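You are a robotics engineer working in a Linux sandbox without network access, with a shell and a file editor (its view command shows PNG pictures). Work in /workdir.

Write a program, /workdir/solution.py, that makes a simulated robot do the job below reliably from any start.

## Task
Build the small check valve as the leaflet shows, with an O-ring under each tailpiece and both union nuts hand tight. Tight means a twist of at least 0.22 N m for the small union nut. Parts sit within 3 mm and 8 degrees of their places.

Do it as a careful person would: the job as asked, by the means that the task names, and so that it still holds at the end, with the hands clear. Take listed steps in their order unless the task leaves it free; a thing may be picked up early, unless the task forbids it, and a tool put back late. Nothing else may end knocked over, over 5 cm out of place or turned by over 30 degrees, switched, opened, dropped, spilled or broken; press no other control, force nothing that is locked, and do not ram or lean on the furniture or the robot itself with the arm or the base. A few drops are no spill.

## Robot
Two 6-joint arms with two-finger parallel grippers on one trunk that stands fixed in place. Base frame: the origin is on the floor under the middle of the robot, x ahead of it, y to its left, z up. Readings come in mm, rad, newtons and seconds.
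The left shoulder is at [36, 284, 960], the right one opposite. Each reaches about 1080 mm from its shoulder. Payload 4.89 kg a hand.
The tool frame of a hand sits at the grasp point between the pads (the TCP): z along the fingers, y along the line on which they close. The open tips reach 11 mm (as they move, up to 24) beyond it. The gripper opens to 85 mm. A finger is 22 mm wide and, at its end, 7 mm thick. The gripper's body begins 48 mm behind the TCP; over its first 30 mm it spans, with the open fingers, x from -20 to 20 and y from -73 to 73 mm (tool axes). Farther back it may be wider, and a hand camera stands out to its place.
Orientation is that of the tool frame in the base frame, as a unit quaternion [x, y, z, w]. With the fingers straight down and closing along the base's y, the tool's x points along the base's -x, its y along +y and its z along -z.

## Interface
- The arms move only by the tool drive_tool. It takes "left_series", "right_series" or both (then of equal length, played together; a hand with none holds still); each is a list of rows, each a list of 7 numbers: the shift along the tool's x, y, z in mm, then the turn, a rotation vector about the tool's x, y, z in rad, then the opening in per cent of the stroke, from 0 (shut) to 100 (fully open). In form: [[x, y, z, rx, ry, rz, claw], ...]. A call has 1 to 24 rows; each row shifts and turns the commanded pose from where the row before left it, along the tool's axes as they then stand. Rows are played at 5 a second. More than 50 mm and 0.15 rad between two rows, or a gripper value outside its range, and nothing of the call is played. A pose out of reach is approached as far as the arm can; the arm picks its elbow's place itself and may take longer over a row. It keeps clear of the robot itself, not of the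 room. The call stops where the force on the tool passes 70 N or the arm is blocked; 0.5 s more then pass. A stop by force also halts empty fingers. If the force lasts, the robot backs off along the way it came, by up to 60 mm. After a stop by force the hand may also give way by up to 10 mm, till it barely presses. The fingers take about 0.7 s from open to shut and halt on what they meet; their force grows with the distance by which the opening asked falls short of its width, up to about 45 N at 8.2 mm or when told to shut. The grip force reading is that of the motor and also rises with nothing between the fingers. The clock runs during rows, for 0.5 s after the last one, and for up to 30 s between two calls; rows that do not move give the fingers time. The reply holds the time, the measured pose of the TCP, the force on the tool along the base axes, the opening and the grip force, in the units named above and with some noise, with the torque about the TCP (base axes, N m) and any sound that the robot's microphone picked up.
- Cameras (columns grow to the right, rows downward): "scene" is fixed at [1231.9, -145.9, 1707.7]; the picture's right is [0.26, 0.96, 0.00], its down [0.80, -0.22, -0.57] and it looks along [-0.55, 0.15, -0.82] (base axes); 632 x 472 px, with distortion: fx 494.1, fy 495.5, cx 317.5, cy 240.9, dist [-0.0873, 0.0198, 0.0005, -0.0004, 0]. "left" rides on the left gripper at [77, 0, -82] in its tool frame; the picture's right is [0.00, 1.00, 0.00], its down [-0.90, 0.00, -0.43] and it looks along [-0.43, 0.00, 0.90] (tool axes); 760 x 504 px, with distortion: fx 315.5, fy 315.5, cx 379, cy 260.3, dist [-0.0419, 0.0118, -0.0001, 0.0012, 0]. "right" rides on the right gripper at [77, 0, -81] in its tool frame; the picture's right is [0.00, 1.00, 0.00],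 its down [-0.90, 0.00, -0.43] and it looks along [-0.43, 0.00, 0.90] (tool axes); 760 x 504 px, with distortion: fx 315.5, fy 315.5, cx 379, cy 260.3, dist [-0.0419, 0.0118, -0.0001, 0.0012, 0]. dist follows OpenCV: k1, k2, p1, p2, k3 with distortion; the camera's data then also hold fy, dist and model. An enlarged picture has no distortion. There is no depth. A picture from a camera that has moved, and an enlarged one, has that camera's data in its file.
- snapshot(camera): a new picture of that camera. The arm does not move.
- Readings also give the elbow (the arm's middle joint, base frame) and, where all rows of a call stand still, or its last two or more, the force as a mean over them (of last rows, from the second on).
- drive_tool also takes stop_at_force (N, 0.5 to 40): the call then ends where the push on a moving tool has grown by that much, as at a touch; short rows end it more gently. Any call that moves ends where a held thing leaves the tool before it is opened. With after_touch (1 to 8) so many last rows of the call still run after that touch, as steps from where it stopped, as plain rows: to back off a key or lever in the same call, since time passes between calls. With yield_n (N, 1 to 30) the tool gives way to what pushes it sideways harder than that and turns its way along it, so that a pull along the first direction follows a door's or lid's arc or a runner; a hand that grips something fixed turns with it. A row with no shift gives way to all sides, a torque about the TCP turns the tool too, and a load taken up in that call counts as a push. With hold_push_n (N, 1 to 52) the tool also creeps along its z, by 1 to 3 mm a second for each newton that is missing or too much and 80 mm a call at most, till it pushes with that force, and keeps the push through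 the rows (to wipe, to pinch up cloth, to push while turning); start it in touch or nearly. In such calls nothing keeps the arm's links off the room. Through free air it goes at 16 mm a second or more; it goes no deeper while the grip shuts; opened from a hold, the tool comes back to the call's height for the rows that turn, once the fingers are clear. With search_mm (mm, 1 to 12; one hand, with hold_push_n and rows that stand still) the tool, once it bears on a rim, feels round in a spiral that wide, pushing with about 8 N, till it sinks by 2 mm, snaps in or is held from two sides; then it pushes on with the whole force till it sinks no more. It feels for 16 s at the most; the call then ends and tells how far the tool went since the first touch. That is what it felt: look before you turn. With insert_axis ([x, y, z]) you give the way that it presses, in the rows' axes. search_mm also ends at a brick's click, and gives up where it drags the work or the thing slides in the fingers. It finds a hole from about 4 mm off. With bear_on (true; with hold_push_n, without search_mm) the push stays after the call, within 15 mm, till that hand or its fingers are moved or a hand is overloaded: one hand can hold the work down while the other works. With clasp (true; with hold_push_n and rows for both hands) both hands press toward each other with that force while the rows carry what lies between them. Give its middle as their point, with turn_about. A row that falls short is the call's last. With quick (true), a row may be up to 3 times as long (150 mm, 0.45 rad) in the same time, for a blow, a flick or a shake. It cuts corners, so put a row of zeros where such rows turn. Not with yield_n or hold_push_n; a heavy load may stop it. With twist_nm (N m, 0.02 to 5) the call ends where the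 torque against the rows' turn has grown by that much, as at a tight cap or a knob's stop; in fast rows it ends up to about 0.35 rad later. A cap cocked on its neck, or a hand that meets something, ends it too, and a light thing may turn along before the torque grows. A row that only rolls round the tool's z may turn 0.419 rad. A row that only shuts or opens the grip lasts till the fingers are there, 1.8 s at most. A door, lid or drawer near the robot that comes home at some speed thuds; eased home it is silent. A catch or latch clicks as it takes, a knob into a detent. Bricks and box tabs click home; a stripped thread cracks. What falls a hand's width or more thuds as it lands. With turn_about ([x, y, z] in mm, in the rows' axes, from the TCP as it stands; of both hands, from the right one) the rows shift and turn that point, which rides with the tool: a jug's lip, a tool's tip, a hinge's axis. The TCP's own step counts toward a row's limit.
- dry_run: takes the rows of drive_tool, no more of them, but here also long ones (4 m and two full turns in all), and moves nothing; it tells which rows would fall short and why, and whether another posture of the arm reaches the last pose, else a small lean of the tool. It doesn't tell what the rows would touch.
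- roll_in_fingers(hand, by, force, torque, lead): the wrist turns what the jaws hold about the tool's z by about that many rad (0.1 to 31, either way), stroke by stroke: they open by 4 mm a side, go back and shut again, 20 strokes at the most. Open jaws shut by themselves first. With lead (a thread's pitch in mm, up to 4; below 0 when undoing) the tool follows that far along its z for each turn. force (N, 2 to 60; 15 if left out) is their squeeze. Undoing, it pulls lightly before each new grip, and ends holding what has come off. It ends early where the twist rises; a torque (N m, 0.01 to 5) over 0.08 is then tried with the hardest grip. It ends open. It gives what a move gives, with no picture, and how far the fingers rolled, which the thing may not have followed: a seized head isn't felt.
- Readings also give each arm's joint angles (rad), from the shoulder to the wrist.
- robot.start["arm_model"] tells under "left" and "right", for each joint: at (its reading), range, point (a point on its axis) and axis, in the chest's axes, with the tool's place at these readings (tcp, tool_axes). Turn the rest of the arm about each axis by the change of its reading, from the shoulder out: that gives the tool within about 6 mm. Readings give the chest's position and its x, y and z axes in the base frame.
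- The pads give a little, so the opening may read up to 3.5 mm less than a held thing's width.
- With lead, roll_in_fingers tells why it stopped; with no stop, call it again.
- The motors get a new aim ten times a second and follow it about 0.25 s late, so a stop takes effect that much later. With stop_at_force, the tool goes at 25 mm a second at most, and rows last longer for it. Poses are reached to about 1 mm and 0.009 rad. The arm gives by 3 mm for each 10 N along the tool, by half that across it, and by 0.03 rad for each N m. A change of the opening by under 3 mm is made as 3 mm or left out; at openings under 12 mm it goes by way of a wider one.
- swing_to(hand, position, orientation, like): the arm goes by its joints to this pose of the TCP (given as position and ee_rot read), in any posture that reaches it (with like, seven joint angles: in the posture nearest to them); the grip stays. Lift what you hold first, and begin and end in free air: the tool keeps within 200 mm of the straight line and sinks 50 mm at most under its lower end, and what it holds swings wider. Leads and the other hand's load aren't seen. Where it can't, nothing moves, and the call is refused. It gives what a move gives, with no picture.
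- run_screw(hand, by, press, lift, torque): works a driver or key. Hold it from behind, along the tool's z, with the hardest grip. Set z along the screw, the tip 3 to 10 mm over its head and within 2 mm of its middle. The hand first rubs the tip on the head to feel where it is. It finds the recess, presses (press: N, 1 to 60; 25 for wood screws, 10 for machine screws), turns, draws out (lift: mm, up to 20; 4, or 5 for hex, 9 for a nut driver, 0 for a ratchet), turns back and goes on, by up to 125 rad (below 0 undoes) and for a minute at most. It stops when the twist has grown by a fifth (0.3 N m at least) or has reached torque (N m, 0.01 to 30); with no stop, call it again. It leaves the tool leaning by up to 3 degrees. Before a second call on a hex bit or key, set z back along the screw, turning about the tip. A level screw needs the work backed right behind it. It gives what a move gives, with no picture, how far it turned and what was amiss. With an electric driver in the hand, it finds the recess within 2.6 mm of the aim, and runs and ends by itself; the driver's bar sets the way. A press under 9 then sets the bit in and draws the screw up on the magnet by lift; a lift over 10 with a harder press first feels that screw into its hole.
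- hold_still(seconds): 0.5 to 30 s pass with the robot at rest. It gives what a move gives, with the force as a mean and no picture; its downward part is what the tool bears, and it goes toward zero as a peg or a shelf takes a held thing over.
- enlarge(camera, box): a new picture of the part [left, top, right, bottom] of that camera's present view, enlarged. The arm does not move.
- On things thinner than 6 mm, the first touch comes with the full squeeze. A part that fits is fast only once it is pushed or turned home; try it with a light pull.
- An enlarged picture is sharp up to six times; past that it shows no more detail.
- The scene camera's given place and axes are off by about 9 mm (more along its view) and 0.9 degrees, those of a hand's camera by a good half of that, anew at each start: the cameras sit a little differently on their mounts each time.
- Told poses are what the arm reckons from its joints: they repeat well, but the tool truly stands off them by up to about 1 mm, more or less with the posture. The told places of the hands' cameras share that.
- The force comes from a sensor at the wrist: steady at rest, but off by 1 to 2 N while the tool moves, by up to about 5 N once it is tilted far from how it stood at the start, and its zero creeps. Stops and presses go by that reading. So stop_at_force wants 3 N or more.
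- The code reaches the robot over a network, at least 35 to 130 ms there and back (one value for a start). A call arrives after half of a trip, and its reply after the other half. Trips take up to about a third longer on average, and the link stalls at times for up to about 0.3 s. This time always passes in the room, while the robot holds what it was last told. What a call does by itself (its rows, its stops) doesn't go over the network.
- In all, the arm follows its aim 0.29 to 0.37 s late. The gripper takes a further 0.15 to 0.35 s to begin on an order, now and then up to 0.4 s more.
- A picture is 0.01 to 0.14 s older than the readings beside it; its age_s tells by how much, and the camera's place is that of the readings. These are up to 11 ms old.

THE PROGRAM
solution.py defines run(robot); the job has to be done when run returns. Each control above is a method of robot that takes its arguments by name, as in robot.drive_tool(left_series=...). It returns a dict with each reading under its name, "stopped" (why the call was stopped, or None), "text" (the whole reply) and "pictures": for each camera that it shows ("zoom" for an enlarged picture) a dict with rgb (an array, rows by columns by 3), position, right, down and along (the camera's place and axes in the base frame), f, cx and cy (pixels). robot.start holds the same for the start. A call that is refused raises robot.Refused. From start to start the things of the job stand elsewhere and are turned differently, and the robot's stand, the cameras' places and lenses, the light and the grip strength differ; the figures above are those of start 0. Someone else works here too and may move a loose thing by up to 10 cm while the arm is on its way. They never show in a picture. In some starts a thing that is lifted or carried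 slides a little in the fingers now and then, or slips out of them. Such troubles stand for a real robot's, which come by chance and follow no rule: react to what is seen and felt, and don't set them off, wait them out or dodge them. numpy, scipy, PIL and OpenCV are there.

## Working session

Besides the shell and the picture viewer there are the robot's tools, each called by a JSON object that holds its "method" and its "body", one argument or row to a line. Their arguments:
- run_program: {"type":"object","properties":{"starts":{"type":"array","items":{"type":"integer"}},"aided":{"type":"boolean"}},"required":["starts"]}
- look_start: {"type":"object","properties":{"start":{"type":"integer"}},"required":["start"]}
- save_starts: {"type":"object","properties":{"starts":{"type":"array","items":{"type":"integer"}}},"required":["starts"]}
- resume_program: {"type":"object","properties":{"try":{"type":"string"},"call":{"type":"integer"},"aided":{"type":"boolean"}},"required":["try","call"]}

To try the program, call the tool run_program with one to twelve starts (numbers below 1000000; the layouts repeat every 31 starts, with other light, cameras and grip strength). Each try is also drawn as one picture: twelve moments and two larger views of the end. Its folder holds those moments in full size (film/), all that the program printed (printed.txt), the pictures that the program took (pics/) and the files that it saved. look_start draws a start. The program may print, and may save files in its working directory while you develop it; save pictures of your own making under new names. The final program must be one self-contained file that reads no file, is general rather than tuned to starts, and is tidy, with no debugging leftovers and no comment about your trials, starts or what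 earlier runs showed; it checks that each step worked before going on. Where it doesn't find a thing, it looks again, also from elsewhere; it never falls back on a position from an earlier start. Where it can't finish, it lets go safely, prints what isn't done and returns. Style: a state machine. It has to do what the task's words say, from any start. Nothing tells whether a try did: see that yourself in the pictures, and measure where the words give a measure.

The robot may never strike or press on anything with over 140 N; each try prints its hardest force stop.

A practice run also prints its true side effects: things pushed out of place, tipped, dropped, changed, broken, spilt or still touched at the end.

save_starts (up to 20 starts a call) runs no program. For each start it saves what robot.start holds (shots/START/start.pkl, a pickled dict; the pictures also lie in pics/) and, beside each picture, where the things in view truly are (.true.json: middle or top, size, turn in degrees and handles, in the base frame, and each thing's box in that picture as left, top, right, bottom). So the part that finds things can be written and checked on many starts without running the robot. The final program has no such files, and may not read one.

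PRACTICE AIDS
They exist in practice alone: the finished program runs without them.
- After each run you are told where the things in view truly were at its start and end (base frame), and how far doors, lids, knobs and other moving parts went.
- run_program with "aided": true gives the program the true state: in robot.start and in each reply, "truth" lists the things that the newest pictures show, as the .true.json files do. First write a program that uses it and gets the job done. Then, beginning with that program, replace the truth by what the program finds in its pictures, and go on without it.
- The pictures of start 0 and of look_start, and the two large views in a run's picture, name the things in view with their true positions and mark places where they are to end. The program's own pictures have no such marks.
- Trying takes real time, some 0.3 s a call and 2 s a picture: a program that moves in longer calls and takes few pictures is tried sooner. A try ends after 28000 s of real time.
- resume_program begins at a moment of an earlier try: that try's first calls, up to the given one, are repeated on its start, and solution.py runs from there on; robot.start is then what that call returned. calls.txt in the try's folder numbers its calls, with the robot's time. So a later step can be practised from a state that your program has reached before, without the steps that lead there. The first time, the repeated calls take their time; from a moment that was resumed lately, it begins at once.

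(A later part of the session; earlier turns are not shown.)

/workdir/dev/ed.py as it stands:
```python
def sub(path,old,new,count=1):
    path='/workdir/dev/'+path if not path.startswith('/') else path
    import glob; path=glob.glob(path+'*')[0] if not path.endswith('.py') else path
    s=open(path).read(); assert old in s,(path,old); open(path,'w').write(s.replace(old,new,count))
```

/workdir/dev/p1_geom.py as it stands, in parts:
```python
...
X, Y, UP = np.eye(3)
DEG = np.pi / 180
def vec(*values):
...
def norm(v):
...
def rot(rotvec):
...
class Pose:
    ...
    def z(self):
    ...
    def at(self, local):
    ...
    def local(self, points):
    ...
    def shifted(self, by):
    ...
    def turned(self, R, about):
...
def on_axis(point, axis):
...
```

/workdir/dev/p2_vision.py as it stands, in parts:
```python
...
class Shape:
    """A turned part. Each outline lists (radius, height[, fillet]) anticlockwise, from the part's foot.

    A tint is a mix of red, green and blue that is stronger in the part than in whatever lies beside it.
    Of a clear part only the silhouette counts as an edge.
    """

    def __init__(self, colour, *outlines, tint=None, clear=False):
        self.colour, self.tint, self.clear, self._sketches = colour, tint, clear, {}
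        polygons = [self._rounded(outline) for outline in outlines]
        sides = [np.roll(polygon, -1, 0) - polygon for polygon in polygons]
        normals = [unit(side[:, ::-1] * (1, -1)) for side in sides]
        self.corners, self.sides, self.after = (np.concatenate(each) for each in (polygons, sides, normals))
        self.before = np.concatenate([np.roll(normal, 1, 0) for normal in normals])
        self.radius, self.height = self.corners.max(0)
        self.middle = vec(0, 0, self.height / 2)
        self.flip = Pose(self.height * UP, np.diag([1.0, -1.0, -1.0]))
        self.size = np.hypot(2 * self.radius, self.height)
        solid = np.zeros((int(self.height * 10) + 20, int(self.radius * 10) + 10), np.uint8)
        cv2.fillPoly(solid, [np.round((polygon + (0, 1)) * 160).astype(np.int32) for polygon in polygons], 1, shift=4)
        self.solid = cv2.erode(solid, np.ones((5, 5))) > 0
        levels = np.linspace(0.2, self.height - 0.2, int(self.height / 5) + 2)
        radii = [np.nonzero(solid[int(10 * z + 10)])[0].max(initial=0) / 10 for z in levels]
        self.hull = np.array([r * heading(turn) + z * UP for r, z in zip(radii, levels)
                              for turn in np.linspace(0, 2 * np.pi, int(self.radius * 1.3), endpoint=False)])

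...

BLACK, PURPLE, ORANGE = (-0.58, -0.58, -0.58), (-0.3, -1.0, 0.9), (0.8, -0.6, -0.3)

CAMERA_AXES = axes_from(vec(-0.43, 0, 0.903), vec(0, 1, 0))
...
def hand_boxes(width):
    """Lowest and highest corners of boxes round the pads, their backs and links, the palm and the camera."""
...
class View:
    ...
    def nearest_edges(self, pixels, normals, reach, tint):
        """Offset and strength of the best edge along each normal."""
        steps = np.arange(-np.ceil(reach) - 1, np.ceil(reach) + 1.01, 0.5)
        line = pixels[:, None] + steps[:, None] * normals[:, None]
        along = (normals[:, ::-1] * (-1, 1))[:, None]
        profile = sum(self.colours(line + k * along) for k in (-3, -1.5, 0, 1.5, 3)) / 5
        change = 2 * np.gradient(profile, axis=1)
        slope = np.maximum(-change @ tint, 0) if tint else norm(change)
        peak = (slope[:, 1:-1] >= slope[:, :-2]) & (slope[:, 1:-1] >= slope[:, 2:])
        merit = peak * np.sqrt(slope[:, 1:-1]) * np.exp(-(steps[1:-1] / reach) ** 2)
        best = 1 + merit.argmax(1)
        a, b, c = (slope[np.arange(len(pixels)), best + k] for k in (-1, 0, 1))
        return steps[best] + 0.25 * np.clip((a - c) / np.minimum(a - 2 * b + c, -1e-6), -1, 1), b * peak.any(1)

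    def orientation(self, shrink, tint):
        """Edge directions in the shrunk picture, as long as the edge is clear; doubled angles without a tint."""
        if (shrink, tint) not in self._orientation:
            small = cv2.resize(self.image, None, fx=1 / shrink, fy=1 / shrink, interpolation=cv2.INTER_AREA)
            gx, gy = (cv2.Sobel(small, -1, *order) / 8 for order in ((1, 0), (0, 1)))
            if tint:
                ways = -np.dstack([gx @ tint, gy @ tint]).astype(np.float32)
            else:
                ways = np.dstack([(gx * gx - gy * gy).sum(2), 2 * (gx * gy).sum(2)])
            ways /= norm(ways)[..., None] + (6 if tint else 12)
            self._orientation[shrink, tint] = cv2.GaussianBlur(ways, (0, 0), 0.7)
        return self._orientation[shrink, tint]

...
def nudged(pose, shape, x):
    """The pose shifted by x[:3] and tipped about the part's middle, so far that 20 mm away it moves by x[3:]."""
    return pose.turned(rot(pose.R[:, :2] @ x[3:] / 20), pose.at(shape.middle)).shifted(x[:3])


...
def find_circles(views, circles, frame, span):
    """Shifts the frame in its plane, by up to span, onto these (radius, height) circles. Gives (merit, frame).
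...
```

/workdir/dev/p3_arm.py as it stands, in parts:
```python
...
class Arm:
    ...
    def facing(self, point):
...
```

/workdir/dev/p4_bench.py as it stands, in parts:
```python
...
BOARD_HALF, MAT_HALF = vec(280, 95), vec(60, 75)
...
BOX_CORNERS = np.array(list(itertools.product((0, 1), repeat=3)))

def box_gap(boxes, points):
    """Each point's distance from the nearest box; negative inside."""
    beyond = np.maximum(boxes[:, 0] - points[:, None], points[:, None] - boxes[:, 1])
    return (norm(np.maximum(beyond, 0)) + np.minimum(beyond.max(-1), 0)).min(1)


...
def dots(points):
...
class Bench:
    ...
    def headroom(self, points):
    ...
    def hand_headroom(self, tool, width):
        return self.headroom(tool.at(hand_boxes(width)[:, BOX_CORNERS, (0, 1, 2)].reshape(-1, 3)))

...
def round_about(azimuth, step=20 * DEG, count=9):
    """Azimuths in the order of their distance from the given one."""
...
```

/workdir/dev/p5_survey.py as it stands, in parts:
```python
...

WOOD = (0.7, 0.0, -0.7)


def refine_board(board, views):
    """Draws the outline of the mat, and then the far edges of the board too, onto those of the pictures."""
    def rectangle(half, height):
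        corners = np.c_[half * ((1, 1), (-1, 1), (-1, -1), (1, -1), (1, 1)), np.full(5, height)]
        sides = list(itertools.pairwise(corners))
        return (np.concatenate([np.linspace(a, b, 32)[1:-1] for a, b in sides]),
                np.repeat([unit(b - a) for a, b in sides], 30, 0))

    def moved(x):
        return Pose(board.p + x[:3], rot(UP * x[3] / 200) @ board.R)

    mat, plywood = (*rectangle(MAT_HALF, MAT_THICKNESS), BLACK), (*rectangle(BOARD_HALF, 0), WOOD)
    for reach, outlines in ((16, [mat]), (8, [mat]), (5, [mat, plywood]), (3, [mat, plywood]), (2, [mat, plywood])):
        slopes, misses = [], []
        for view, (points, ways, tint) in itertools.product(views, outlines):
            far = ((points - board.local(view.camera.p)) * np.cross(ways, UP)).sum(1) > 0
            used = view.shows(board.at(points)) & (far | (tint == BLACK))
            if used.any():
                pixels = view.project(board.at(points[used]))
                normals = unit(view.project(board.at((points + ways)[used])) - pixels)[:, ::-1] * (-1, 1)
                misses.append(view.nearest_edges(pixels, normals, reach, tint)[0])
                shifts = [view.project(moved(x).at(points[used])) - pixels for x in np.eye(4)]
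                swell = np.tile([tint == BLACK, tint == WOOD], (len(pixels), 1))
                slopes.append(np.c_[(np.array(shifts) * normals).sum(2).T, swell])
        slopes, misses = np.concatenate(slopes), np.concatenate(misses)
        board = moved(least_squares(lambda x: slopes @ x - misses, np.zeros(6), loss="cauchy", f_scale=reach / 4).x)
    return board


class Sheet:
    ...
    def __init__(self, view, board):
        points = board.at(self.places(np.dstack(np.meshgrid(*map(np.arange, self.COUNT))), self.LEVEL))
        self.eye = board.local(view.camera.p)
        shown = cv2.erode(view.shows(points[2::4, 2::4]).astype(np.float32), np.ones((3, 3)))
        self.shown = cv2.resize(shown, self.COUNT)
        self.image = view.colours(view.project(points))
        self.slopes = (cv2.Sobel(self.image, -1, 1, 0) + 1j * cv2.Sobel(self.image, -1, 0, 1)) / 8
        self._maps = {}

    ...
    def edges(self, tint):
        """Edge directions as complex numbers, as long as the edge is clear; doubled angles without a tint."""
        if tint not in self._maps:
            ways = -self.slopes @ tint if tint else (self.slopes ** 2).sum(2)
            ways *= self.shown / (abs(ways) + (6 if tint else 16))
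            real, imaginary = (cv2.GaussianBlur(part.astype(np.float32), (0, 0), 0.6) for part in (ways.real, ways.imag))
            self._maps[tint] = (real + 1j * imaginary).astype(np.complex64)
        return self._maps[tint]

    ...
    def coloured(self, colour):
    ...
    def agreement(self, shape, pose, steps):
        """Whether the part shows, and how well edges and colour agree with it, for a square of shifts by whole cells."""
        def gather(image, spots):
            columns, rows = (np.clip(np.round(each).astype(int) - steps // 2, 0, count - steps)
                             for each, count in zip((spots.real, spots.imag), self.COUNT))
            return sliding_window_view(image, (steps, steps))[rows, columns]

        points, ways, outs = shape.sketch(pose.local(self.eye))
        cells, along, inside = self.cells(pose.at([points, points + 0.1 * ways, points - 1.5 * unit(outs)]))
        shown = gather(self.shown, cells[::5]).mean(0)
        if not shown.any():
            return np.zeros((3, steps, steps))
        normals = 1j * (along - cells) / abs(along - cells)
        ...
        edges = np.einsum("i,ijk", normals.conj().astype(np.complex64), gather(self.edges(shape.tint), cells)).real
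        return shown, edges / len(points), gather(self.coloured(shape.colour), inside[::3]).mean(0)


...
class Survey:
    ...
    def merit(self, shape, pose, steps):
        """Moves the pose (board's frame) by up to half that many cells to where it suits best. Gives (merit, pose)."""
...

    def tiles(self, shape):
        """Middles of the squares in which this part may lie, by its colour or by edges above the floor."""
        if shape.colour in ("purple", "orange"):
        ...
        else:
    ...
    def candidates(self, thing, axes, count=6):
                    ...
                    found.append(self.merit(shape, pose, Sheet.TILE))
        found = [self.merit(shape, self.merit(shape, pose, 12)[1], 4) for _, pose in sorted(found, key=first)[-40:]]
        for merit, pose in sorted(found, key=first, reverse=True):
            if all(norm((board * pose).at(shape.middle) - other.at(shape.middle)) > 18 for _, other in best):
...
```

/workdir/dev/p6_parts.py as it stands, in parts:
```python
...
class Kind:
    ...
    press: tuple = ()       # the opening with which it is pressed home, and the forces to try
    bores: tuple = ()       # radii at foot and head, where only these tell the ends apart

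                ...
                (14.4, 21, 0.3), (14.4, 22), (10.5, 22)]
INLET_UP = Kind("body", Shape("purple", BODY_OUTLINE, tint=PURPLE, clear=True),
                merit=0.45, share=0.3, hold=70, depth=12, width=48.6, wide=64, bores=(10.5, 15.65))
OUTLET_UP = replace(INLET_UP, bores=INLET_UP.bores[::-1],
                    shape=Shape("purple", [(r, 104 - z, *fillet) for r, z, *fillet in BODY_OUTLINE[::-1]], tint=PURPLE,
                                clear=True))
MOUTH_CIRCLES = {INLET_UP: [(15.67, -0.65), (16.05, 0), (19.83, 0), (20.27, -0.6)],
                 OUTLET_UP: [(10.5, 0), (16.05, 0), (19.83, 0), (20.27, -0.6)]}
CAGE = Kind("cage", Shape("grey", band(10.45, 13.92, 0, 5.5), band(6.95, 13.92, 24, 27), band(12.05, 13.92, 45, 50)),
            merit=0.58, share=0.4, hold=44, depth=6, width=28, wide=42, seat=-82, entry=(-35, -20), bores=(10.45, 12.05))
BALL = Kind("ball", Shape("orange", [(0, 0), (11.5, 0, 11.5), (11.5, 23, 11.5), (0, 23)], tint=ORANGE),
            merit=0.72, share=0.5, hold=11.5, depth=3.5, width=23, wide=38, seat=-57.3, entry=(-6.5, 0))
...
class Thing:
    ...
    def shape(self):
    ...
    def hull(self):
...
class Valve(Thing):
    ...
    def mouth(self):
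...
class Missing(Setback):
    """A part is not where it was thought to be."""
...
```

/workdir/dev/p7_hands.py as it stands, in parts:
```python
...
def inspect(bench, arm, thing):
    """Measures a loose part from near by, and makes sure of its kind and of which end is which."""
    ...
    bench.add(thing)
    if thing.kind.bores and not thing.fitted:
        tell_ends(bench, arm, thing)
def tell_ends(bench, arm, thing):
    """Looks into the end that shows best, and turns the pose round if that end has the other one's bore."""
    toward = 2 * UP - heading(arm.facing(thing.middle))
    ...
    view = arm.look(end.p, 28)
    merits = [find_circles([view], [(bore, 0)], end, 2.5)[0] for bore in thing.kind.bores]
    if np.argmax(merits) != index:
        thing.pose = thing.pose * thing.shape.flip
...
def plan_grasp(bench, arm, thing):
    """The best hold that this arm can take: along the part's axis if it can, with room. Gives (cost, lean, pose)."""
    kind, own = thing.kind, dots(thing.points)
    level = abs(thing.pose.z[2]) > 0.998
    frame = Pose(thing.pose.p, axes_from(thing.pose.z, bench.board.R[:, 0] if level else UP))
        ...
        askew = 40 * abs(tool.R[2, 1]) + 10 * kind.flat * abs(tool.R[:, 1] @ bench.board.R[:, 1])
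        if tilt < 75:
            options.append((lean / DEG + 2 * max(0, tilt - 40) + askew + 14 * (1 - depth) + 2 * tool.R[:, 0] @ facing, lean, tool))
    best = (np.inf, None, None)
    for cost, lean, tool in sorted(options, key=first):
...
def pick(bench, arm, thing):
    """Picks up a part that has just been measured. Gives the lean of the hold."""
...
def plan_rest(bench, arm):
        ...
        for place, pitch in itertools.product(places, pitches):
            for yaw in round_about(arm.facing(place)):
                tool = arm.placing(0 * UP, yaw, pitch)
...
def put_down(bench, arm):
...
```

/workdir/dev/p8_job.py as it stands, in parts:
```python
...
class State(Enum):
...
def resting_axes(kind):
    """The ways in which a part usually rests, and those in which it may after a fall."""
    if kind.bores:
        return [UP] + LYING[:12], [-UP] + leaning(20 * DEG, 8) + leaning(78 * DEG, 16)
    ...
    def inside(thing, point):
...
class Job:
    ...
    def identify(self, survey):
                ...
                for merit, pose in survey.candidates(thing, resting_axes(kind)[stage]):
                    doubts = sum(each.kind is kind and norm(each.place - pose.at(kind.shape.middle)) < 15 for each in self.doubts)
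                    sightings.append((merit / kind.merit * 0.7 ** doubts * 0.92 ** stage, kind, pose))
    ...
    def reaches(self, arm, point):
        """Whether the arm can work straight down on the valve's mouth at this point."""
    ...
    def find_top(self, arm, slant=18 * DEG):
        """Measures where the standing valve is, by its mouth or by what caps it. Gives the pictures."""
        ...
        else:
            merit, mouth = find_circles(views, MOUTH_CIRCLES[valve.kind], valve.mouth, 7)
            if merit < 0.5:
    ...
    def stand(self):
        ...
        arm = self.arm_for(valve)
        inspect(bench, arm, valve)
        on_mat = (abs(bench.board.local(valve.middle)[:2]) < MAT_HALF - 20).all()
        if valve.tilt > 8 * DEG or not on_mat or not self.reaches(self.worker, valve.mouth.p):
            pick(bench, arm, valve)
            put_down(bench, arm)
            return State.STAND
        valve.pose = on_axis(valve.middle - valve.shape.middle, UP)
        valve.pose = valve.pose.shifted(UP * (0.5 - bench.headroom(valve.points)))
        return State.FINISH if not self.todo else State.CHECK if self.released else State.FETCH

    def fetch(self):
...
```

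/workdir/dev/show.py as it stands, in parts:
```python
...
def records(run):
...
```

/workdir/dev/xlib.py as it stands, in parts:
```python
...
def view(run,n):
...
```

View /tmp/a.png

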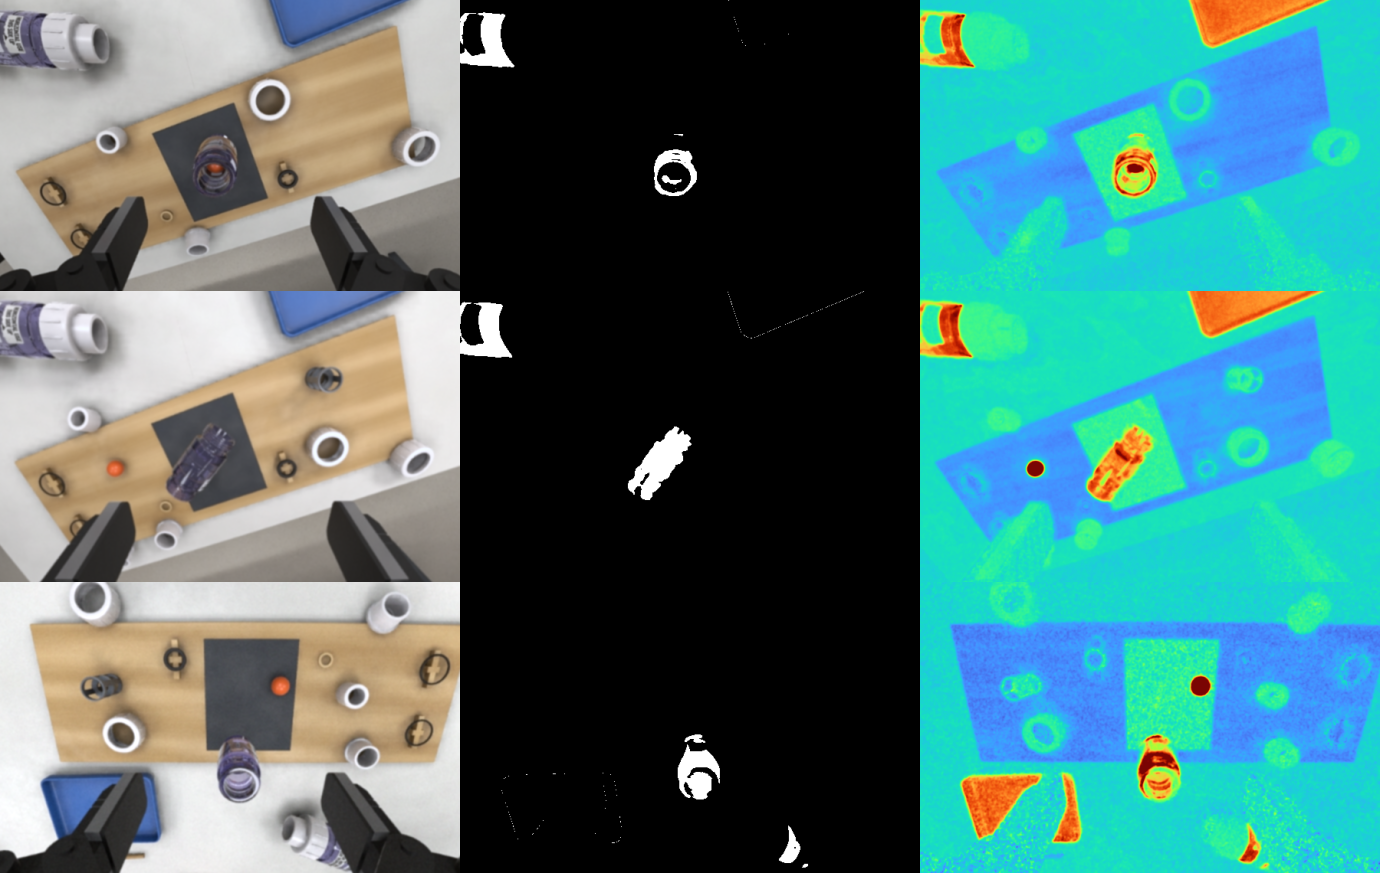

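```bash
cd /workdir && python3 - <<'E'
exec(open('/workdir/dev/ed.py').read())
sub('p2_','A tint is a mix of red, green and blue that is stronger in the part than in whatever lies beside it.','A tint is a measure of colour that is higher in the part than in whatever lies beside it.')
sub('p2_','''BLACK, PURPLE, ORANGE = (-0.58, -0.58, -0.58), (-0.3, -1.0, 0.9), (0.8, -0.6, -0.3)
''','''def darkness(rgb):
    return rgb @ np.float32([-0.58, -0.58, -0.58])


def redness(rgb):
    return rgb @ np.float32([0.8, -0.6, -0.3])


def warmth(rgb):
    return rgb @ np.float32([0.7, 0, -0.7])


def purpleness(rgb):
    return np.minimum(rgb @ np.float32([200, -500, 300]) / (rgb[..., 1] + 25), 70)

''')
sub('p2_','''        change = 2 * np.gradient(profile, axis=1)
        slope = np.maximum(-change @ tint, 0) if tint else norm(change)
''','''        change = 2 * np.gradient(tint(profile) if tint else profile, axis=1)
        slope = np.maximum(-change, 0) if tint else norm(change)
''')
sub('p2_','''cv2.Sobel(small, -1, *order) / 8 for order in ((1, 0), (0, 1)))
            if tint:
                ways = -np.dstack([gx @ tint, gy @ tint]).astype(np.float32)''','''cv2.Sobel(tint(small) if tint else small, -1, *order) / 8 for order in ((1, 0), (0, 1)))
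            if tint:
                ways = -np.dstack([gx, gy])''')
sub('p5_','''WOOD = (0.7, 0.0, -0.7)


''','')
sub('p5_','''        self.slopes = (cv2.Sobel(self.image, -1, 1, 0) + 1j * cv2.Sobel(self.image, -1, 0, 1)) / 8
''','')
sub('p5_','''            ways = -self.slopes @ tint if tint else (self.slopes ** 2).sum(2)
''','''            image = tint(self.image) if tint else self.image
            slopes = (cv2.Sobel(image, -1, 1, 0) + 1j * cv2.Sobel(image, -1, 0, 1)) / 8
            ways = -slopes if tint else (slopes ** 2).sum(2)
''')
import re,glob
for f in glob.glob('/workdir/dev/p[56]_*.py'):
    s=open(f).read()
    for a,b in (('== BLACK','is darkness'),('== WOOD','is warmth'),('BLACK','darkness'),('WOOD','warmth'),('tint=PURPLE','tint=purpleness'),('tint=ORANGE','tint=redness')): s=s.replace(a,b)
    open(f,'w').write(s)
E
python3 dev/t12.py
```

```text
_start0 0.66 d1 t90 | 0.32 d47 t90 | 0.31 d39 t0 | 0.29 d24 t90 0.8s
start10 0.46 d1 t0 | 0.24 d326 t0 | 0.21 d305 t0 | 0.20 d348 t90 1.0s
start32 0.47 d0 t90 | 0.38 d22 t90 | 0.32 d21 t90 | 0.29 d40 t0 0.9s
start34 0.49 d0 t0 | 0.30 d247 t0 | 0.26 d214 t0 | 0.21 d243 t90 0.8s
start36 0.51 d1 t90 | 0.31 d23 t90 | 0.30 d20 t90 | 0.28 d165 t0 0.7s
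start38 0.45 d0 t0 | 0.30 d241 t0 | 0.24 d201 t0 | 0.22 d240 t90 0.9s
start39 0.68 d1 t90 | 0.33 d42 t90 | 0.33 d64 t90 | 0.32 d22 t90 0.8s
start43 0.52 d0 t0 | 0.25 d221 t0 | 0.23 d191 t0 | 0.21 d208 t90 1.1s
s4 0.40 d0 t0 | 0.28 d285 t0 | 0.21 d321 t90 | 0.21 d300 t90 1.2s
s4 0.35 d0 t0 | 0.28 d292 t90 | 0.27 d312 t90 | 0.26 d287 t0 0.9s
s4 0.42 d1 t0 | 0.22 d280 t90 | 0.21 d248 t0 | 0.20 d283 t0 0.6s
s4 0.40 d0 t0 | 0.26 d286 t0 | 0.21 d299 t90 | 0.20 d322 t90 1.0s
s4 0.35 d0 t0 | 0.27 d292 t90 | 0.26 d317 t90 | 0.26 d287 t0 0.9s
s4 0.41 d0 t0 | 0.22 d279 t90 | 0.21 d248 t0 | 0.20 d282 t0 0.8s
s4 0.39 d0 t0 | 0.26 d286 t0 | 0.21 d300 t90 | 0.20 d322 t90 0.8s
s0 0.70 d1 t90 | 0.32 d38 t0 | 0.30 d180 t0 | 0.30 d46 t90 0.8s
s0 0.32 d3 t90 | 0.26 d284 t90 | 0.26 d246 t0 | 0.24 d22 t90 0.7s
s0 0.27 d5 t90 | 0.24 d25 t90 | 0.23 d271 t90 | 0.22 d277 t0 0.7s
s0 0.32 d4 t90 | 0.27 d279 t0 | 0.24 d244 t0 | 0.24 d20 t90 0.7s
s0 0.32 d3 t90 | 0.27 d245 t0 | 0.26 d283 t90 | 0.24 d21 t90 0.9s
s0 0.28 d2 t90 | 0.24 d22 t90 | 0.24 d271 t90 | 0.23 d278 t0 0.7s
s0 0.33 d5 t90 | 0.28 d279 t0 | 0.25 d23 t90 | 0.24 d245 t0 0.7s
0.30>0.31(1) 0.15>0.16(288) 0.32>0.33(1) 0.31>0.31(1) 0.30>0.32(2) ... 0.15>0.16(288) 0.32>0.33(1) 0.31>0.31(1) 0.30>0.32(2)
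0.46>0.55(2) 0.33>0.44(2) 0.41>0.47(2) 0.38>0.44(2) 0.37>0.42(2) 0.31>0.42(2) 0.32>0.42(2) 0.34>0.46(2) 0.36>0.42(2) 0.33>0.47(2) 0.38>0.48(2) 0.36>0.45(2) 0.37>0.36(2) 0.39>0.41(2) ... 0.39>0.34(2) 0.34>0.10(282) 0.15>0.14(282) 0.06>0.06(298)/workdir/dev/p2_vision.py:179: RuntimeWarning: overflow encountered in cast
  flat = pixels.reshape(-1, pixels.shape[-2], 2).astype(np.float32)
```

```bash
cd /workdir && python3 - <<'E'
exec(open('/workdir/dev/ed.py').read())
sub('p2_','''tint=None, clear=False):
        self.colour, self.tint, self.clear, self._sketches = colour, tint, clear, {}''','''tint=None, clear=False, sphere=False):
        self.colour, self.tint, self.clear, self.sphere, self._sketches = colour, tint, clear, sphere, {}''')
sub('p2_','''    return pose.turned(rot(pose.R[:, :2] @ x[3:] / 20), pose.at(shape.middle)).shifted(x[:3])''','''    tip = np.eye(3) if shape.sphere else rot(pose.R[:, :2] @ x[3:] / 20)
    return pose.turned(tip, pose.at(shape.middle)).shifted(x[:3])''')
sub('p6_','tint=redness)','tint=redness, sphere=True)')
sub('p6_','''    bores: tuple = ()       # radii at foot and head, where only these tell the ends apart''','''    ends: tuple = ()        # (radius, height) of the circles on its foot and on its head, where only these tell them apart''')
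sub('p6_',''', bores=(10.5, 15.65))''',''', ends=(OUTLET, INLET))''')
sub('p6_','''bores=INLET_UP.bores[::-1],''','''ends=(INLET, OUTLET),''')
sub('p6_','''MOUTH_CIRCLES = {INLET_UP: [(15.67, -0.65), (16.05, 0), (19.83, 0), (20.27, -0.6)],
                 OUTLET_UP: [(10.5, 0), (16.05, 0), (19.83, 0), (20.27, -0.6)]}
''','')
sub('p6_','''INLET_UP = Kind''','''INLET, OUTLET = ([bore, (16.05, 0), (19.83, 0), (20.27, -0.6)] for bore in ((15.67, -0.65), (10.5, 0)))
INLET_UP = Kind''')
sub('p6_',''', bores=(10.45, 12.05))''',''',
            ends=([(10.45, 0), (13.92, 0)], [(12.05, 0), (13.92, 0)]))''')
sub('p6_','share=0.3,','share=0.2,')
sub('p7_','thing.kind.bores and','thing.kind.ends and')
sub('p7_','''    merits = [find_circles([view], [(bore, 0)], end, 2.5)[0] for bore in thing.kind.bores]
''','''    merits = [find_circles([view], circles, end, 4)[0] for circles in thing.kind.ends]
    if max(merits) < 0.5:
        raise Missing(thing)
''')
sub('p7_',"has the other one's bore","has the other one's circles")
sub('p8_','if kind.bores:','if kind.ends:')
sub('p8_','MOUTH_CIRCLES[valve.kind]','valve.kind.ends[1]')
sub('p8_','''pose.at(kind.shape.middle)) < 15 for''','''pose.at(kind.shape.middle)) < kind.shape.size / 3 for''')
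sub('p8_','''        inspect(bench, arm, valve)
        on_mat = (abs(bench.board.local(valve.middle)[:2]) < MAT_HALF - 20).all()
        if valve.tilt > 8 * DEG or not on_mat or not self.reaches(self.worker, valve.mouth.p):
            pick(bench, arm, valve)
            put_down(bench, arm)
            return State.STAND
        valve.pose = on_axis(valve.middle - valve.shape.middle, UP)
        valve.pose = valve.pose.shifted(UP * (0.5 - bench.headroom(valve.points)))
        return State.FINISH if not self.todo else State.CHECK if self.released else State.FETCH
''','''        if not (valve.fitted and self.stands_well()):
            inspect(bench, arm, valve)
        if not self.stands_well():
            pick(bench, arm, valve)
            put_down(bench, arm)
            return State.STAND
        valve.pose = on_axis(valve.middle - valve.shape.middle, UP)
        valve.pose = valve.pose.shifted(UP * (0.5 - bench.headroom(valve.points)))
        if valve.fitted and not self.released:
            self.find_top(arm)
        return State.FINISH if not self.todo else State.CHECK if self.released else State.FETCH

    def stands_well(self):
        valve = self.valve
        on_mat = (abs(self.bench.board.local(valve.middle)[:2]) < MAT_HALF - 19).all()
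        return on_mat and valve.tilt < 12 * DEG and self.reaches(self.worker, valve.mouth.p)
''')
sub('p7_','''        if tilt < 75:
            options.append((lean / DEG + 2 * max(0, tilt - 40) + askew + 14 * (1 - depth) + 2 * tool.R[:, 0] @ facing, lean, tool))
''','''        lowest = min(grasp.at(hand_corners(kind.width))[:, 2].min(), grasp.at(-242 * UP)[2] - 75)
        awkward = 50 * (lowest < thing.hull[:, 2].min() + 1 and not kind.flat) + 2 * max(0, tilt - 40)
        if tilt < 75:
            options.append((lean / DEG + awkward + askew + 14 * (1 - depth) + 2 * tool.R[:, 0] @ facing, lean, tool))
''')
sub('p7_','''    kind, own = thing.kind, dots(thing.points)
''','''    kind, own, foot = thing.kind, dots(thing.points), thing.hull[:, 2].min()
''')
sub('p7_','lowest < thing.hull[:, 2].min() + 1','lowest < foot + 1')
sub('p7_','round_about(arm.facing(place)):','round_about(arm.facing(place) + np.pi * (pitch > 0)):')
sub('p4_','tool.at(hand_boxes(width)[:, BOX_CORNERS, (0, 1, 2)].reshape(-1, 3))','tool.at(hand_corners(width))')
sub('p4_','def box_gap(','''def hand_corners(width):
    return hand_boxes(width)[:, BOX_CORNERS, (0, 1, 2)].reshape(-1, 3)


def box_gap(''')
sub('p5_','''        return shown, edges / len(points), gather(self.coloured(shape.colour), inside[::3]).mean(0)
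''','''        colour = gather(self.coloured(shape.colour), inside[::3]).mean(0)
        if shape.clear:
            outside = cells + 3 * normals
            colour = np.maximum(colour - gather(self.coloured(shape.colour), outside[::3]).mean(0), 0)
        return shown, edges / len(points), colour
''')
sub('p5_','''        found = [self.merit(shape, self.merit(shape, pose, 12)[1], 4) for _, pose in sorted(found, key=first)[-40:]]
''','''        found = [self.polish(shape, pose) for _, pose in sorted(found, key=first)[-40:]]
''')
sub('p5_','''    def tiles(self''','''    def polish(self, shape, pose):
        pose = self.merit(shape, pose, 12)[1]
        turns = vec(-5, 0, 5) * DEG if abs(pose.z[2]) < 0.5 else [0]
        return max((self.merit(shape, pose.turned(rot(UP * turn), pose.at(shape.middle)), 6) for turn in turns), key=first)

    def tiles(self''')
E
cat >> dev/t12.py <<'E'
for run in ('runs/032_start4','runs/032_start0'):
    out=[]
    for r in records(run):
        if r['name']=='circles' and r['by']=='tell_ends' and r['args'][0][0][0] in(10.5,10.45):
            K=INLET_UP if r['args'][0][0][0]==10.5 else CAGE
            out.append('%s:%s'%(r['views'][0],vec(*[find_circles([view(run,r['views'][0])],c,r['args'][1],4)[0] for c in K.ends])))
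    print(*out[:12])
E
sed -i 's/^for run in (.runs\/032_start4.,.runs\/032_start0.):\n    out=\[\]\n    for r in records(run):\n        if r\[.name.\]==.measure/XX/' dev/t12.py; python3 dev/t12.py 2>&1 | cut -c1-330 | grep -v '>'
```

```text
/workdir/dev/p2_vision.py:179: RuntimeWarning: overflow encountered in cast
  flat = pixels.reshape(-1, pixels.shape[-2], 2).astype(np.float32)
_start0 0.66 d1 t90 | 0.41 d19 t90 | 0.28 d24 t90 | 0.27 d42 t90 1.0s
start10 0.46 d1 t0 | 0.17 d303 t0 | 0.17 d327 t0 | 0.16 d41 t90 0.9s
start32 0.73 d1 t90 | 0.39 d19 t90 | 0.33 d19 t90 | 0.21 d41 t0 0.9s
start34 0.49 d0 t0 | 0.21 d247 t0 | 0.20 d210 t0 | 0.16 d236 t90 1.2s
start36 0.65 d1 t90 | 0.30 d17 t90 | 0.30 d21 t90 | 0.22 d48 t90 1.0s
start38 0.43 d1 t0 | 0.22 d241 t0 | 0.19 d201 t0 | 0.16 d234 t90 1.0s
start39 0.68 d1 t90 | 0.33 d38 t90 | 0.26 d22 t90 | 0.22 d164 t0 0.9s
start43 0.52 d0 t0 | 0.18 d222 t0 | 0.17 d186 t0 | 0.15 d41 t90 1.4s
s4 0.40 d1 t0 | 0.20 d285 t0 | 0.19 d250 t0 | 0.15 d275 t90 1.3s
s4 0.35 d0 t0 | 0.23 d292 t90 | 0.22 d312 t90 | 0.19 d288 t0 1.0s
s4 0.42 d1 t0 | 0.17 d277 t90 | 0.16 d248 t0 | 0.13 d309 t90 0.9s
s4 0.40 d0 t0 | 0.20 d286 t0 | 0.18 d247 t0 | 0.14 d276 t90 1.1s
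s4 0.35 d0 t0 | 0.21 d314 t90 | 0.21 d292 t90 | 0.19 d286 t0 1.1s
s4 0.41 d0 t0 | 0.17 d277 t90 | 0.17 d249 t0 | 0.16 d299 t90 1.0s
s4 0.39 d0 t0 | 0.20 d286 t0 | 0.18 d248 t0 | 0.16 d286 t90 1.0s
s0 0.69 d1 t90 | 0.41 d19 t90 | 0.27 d22 t90 | 0.26 d42 t90 0.8s
s0 0.31 d2 t90 | 0.21 d24 t90 | 0.21 d278 t90 | 0.20 d246 t0 0.8s
s0 0.29 d4 t90 | 0.21 d26 t90 | 0.18 d270 t90 | 0.17 d23 t90 1.0s
s0 0.33 d5 t90 | 0.19 d280 t0 | 0.19 d245 t0 | 0.18 d16 t90 0.8s
s0 0.32 d2 t90 | 0.21 d23 t90 | 0.21 d283 t90 | 0.20 d246 t0 1.1s
s0 0.30 d4 t90 | 0.21 d23 t90 | 0.20 d269 t90 | 0.17 d248 t0 0.8s
s0 0.33 d5 t90 | 0.23 d21 t90 | 0.21 d279 t0 | 0.18 d246 t0 0.9s
23:[0.95 1.08] 26:[1.05 1.97]
23:[0.78 0.68] 27:[0.66 0.71] 31:[0.64 0.69] 35:[0.71 0.71] 39:[0.65 0.72] 43:[0.72 0.62] 47:[0.69 0.73] 51:[0.72 0.74] 55:[0.67 0.74] 59:[0.66 0.72] 63:[0.66 0.72] 67:[0.67 0.72]
```

```bash
cd /workdir; ls; ls dev; wc -l dev/p*.py; cat dev/mk.sh
```

```text
dev
pics
runs
shots
solution.py
start0
base.py
cal0.py
data.py
e1.py
e10.py
e11.py
e12.py
e13.py
e14.py
e15.py
e16.py
e17.py
e18.py
e19.py
e2.py
e3.py
e4.py
e5.py
e6.py
e7.py
e8.py
e9.py
ed.py
fit0.py
layouts.py
lib.py
meas1.py
meas2.py
meas3.py
meas4.py
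mk.sh
mont.py
mv.sh
p1_geom.py
p2_vision.py
p3_arm.py
p4_bench.py
p5_survey.py
p6_parts.py
p7_hands.py
p8_job.py
show.py
t1.py
t10.py
t11.py
t12.py
t13.py
t2.py
t3.py
t4.py
t5.py
t6.py
t7.py
t8.py
t9.py
t_kin.py
xlib.py
xlib_old.py
  156 dev/p1_geom.py
  329 dev/p2_vision.py
  169 dev/p3_arm.py
  189 dev/p4_bench.py
  181 dev/p5_survey.py
  123 dev/p6_parts.py
  232 dev/p7_hands.py
  401 dev/p8_job.py
 1780 total
#!/bin/bash
# mk.sh [resume.pkl]: development build; mk.sh final: the final program
cd /workdir; cat dev/p[0-9]_*.py > solution.py
if [ "$1" != final ]; then cat dev/xlib.py >> solution.py; [ -n "$1" ] && echo "RESUME='/workdir/$1'" >> solution.py; fi
python3 -c "exec(open('solution.py').read())"; python3 -m pyflakes solution.py 2>/dev/null | head
```

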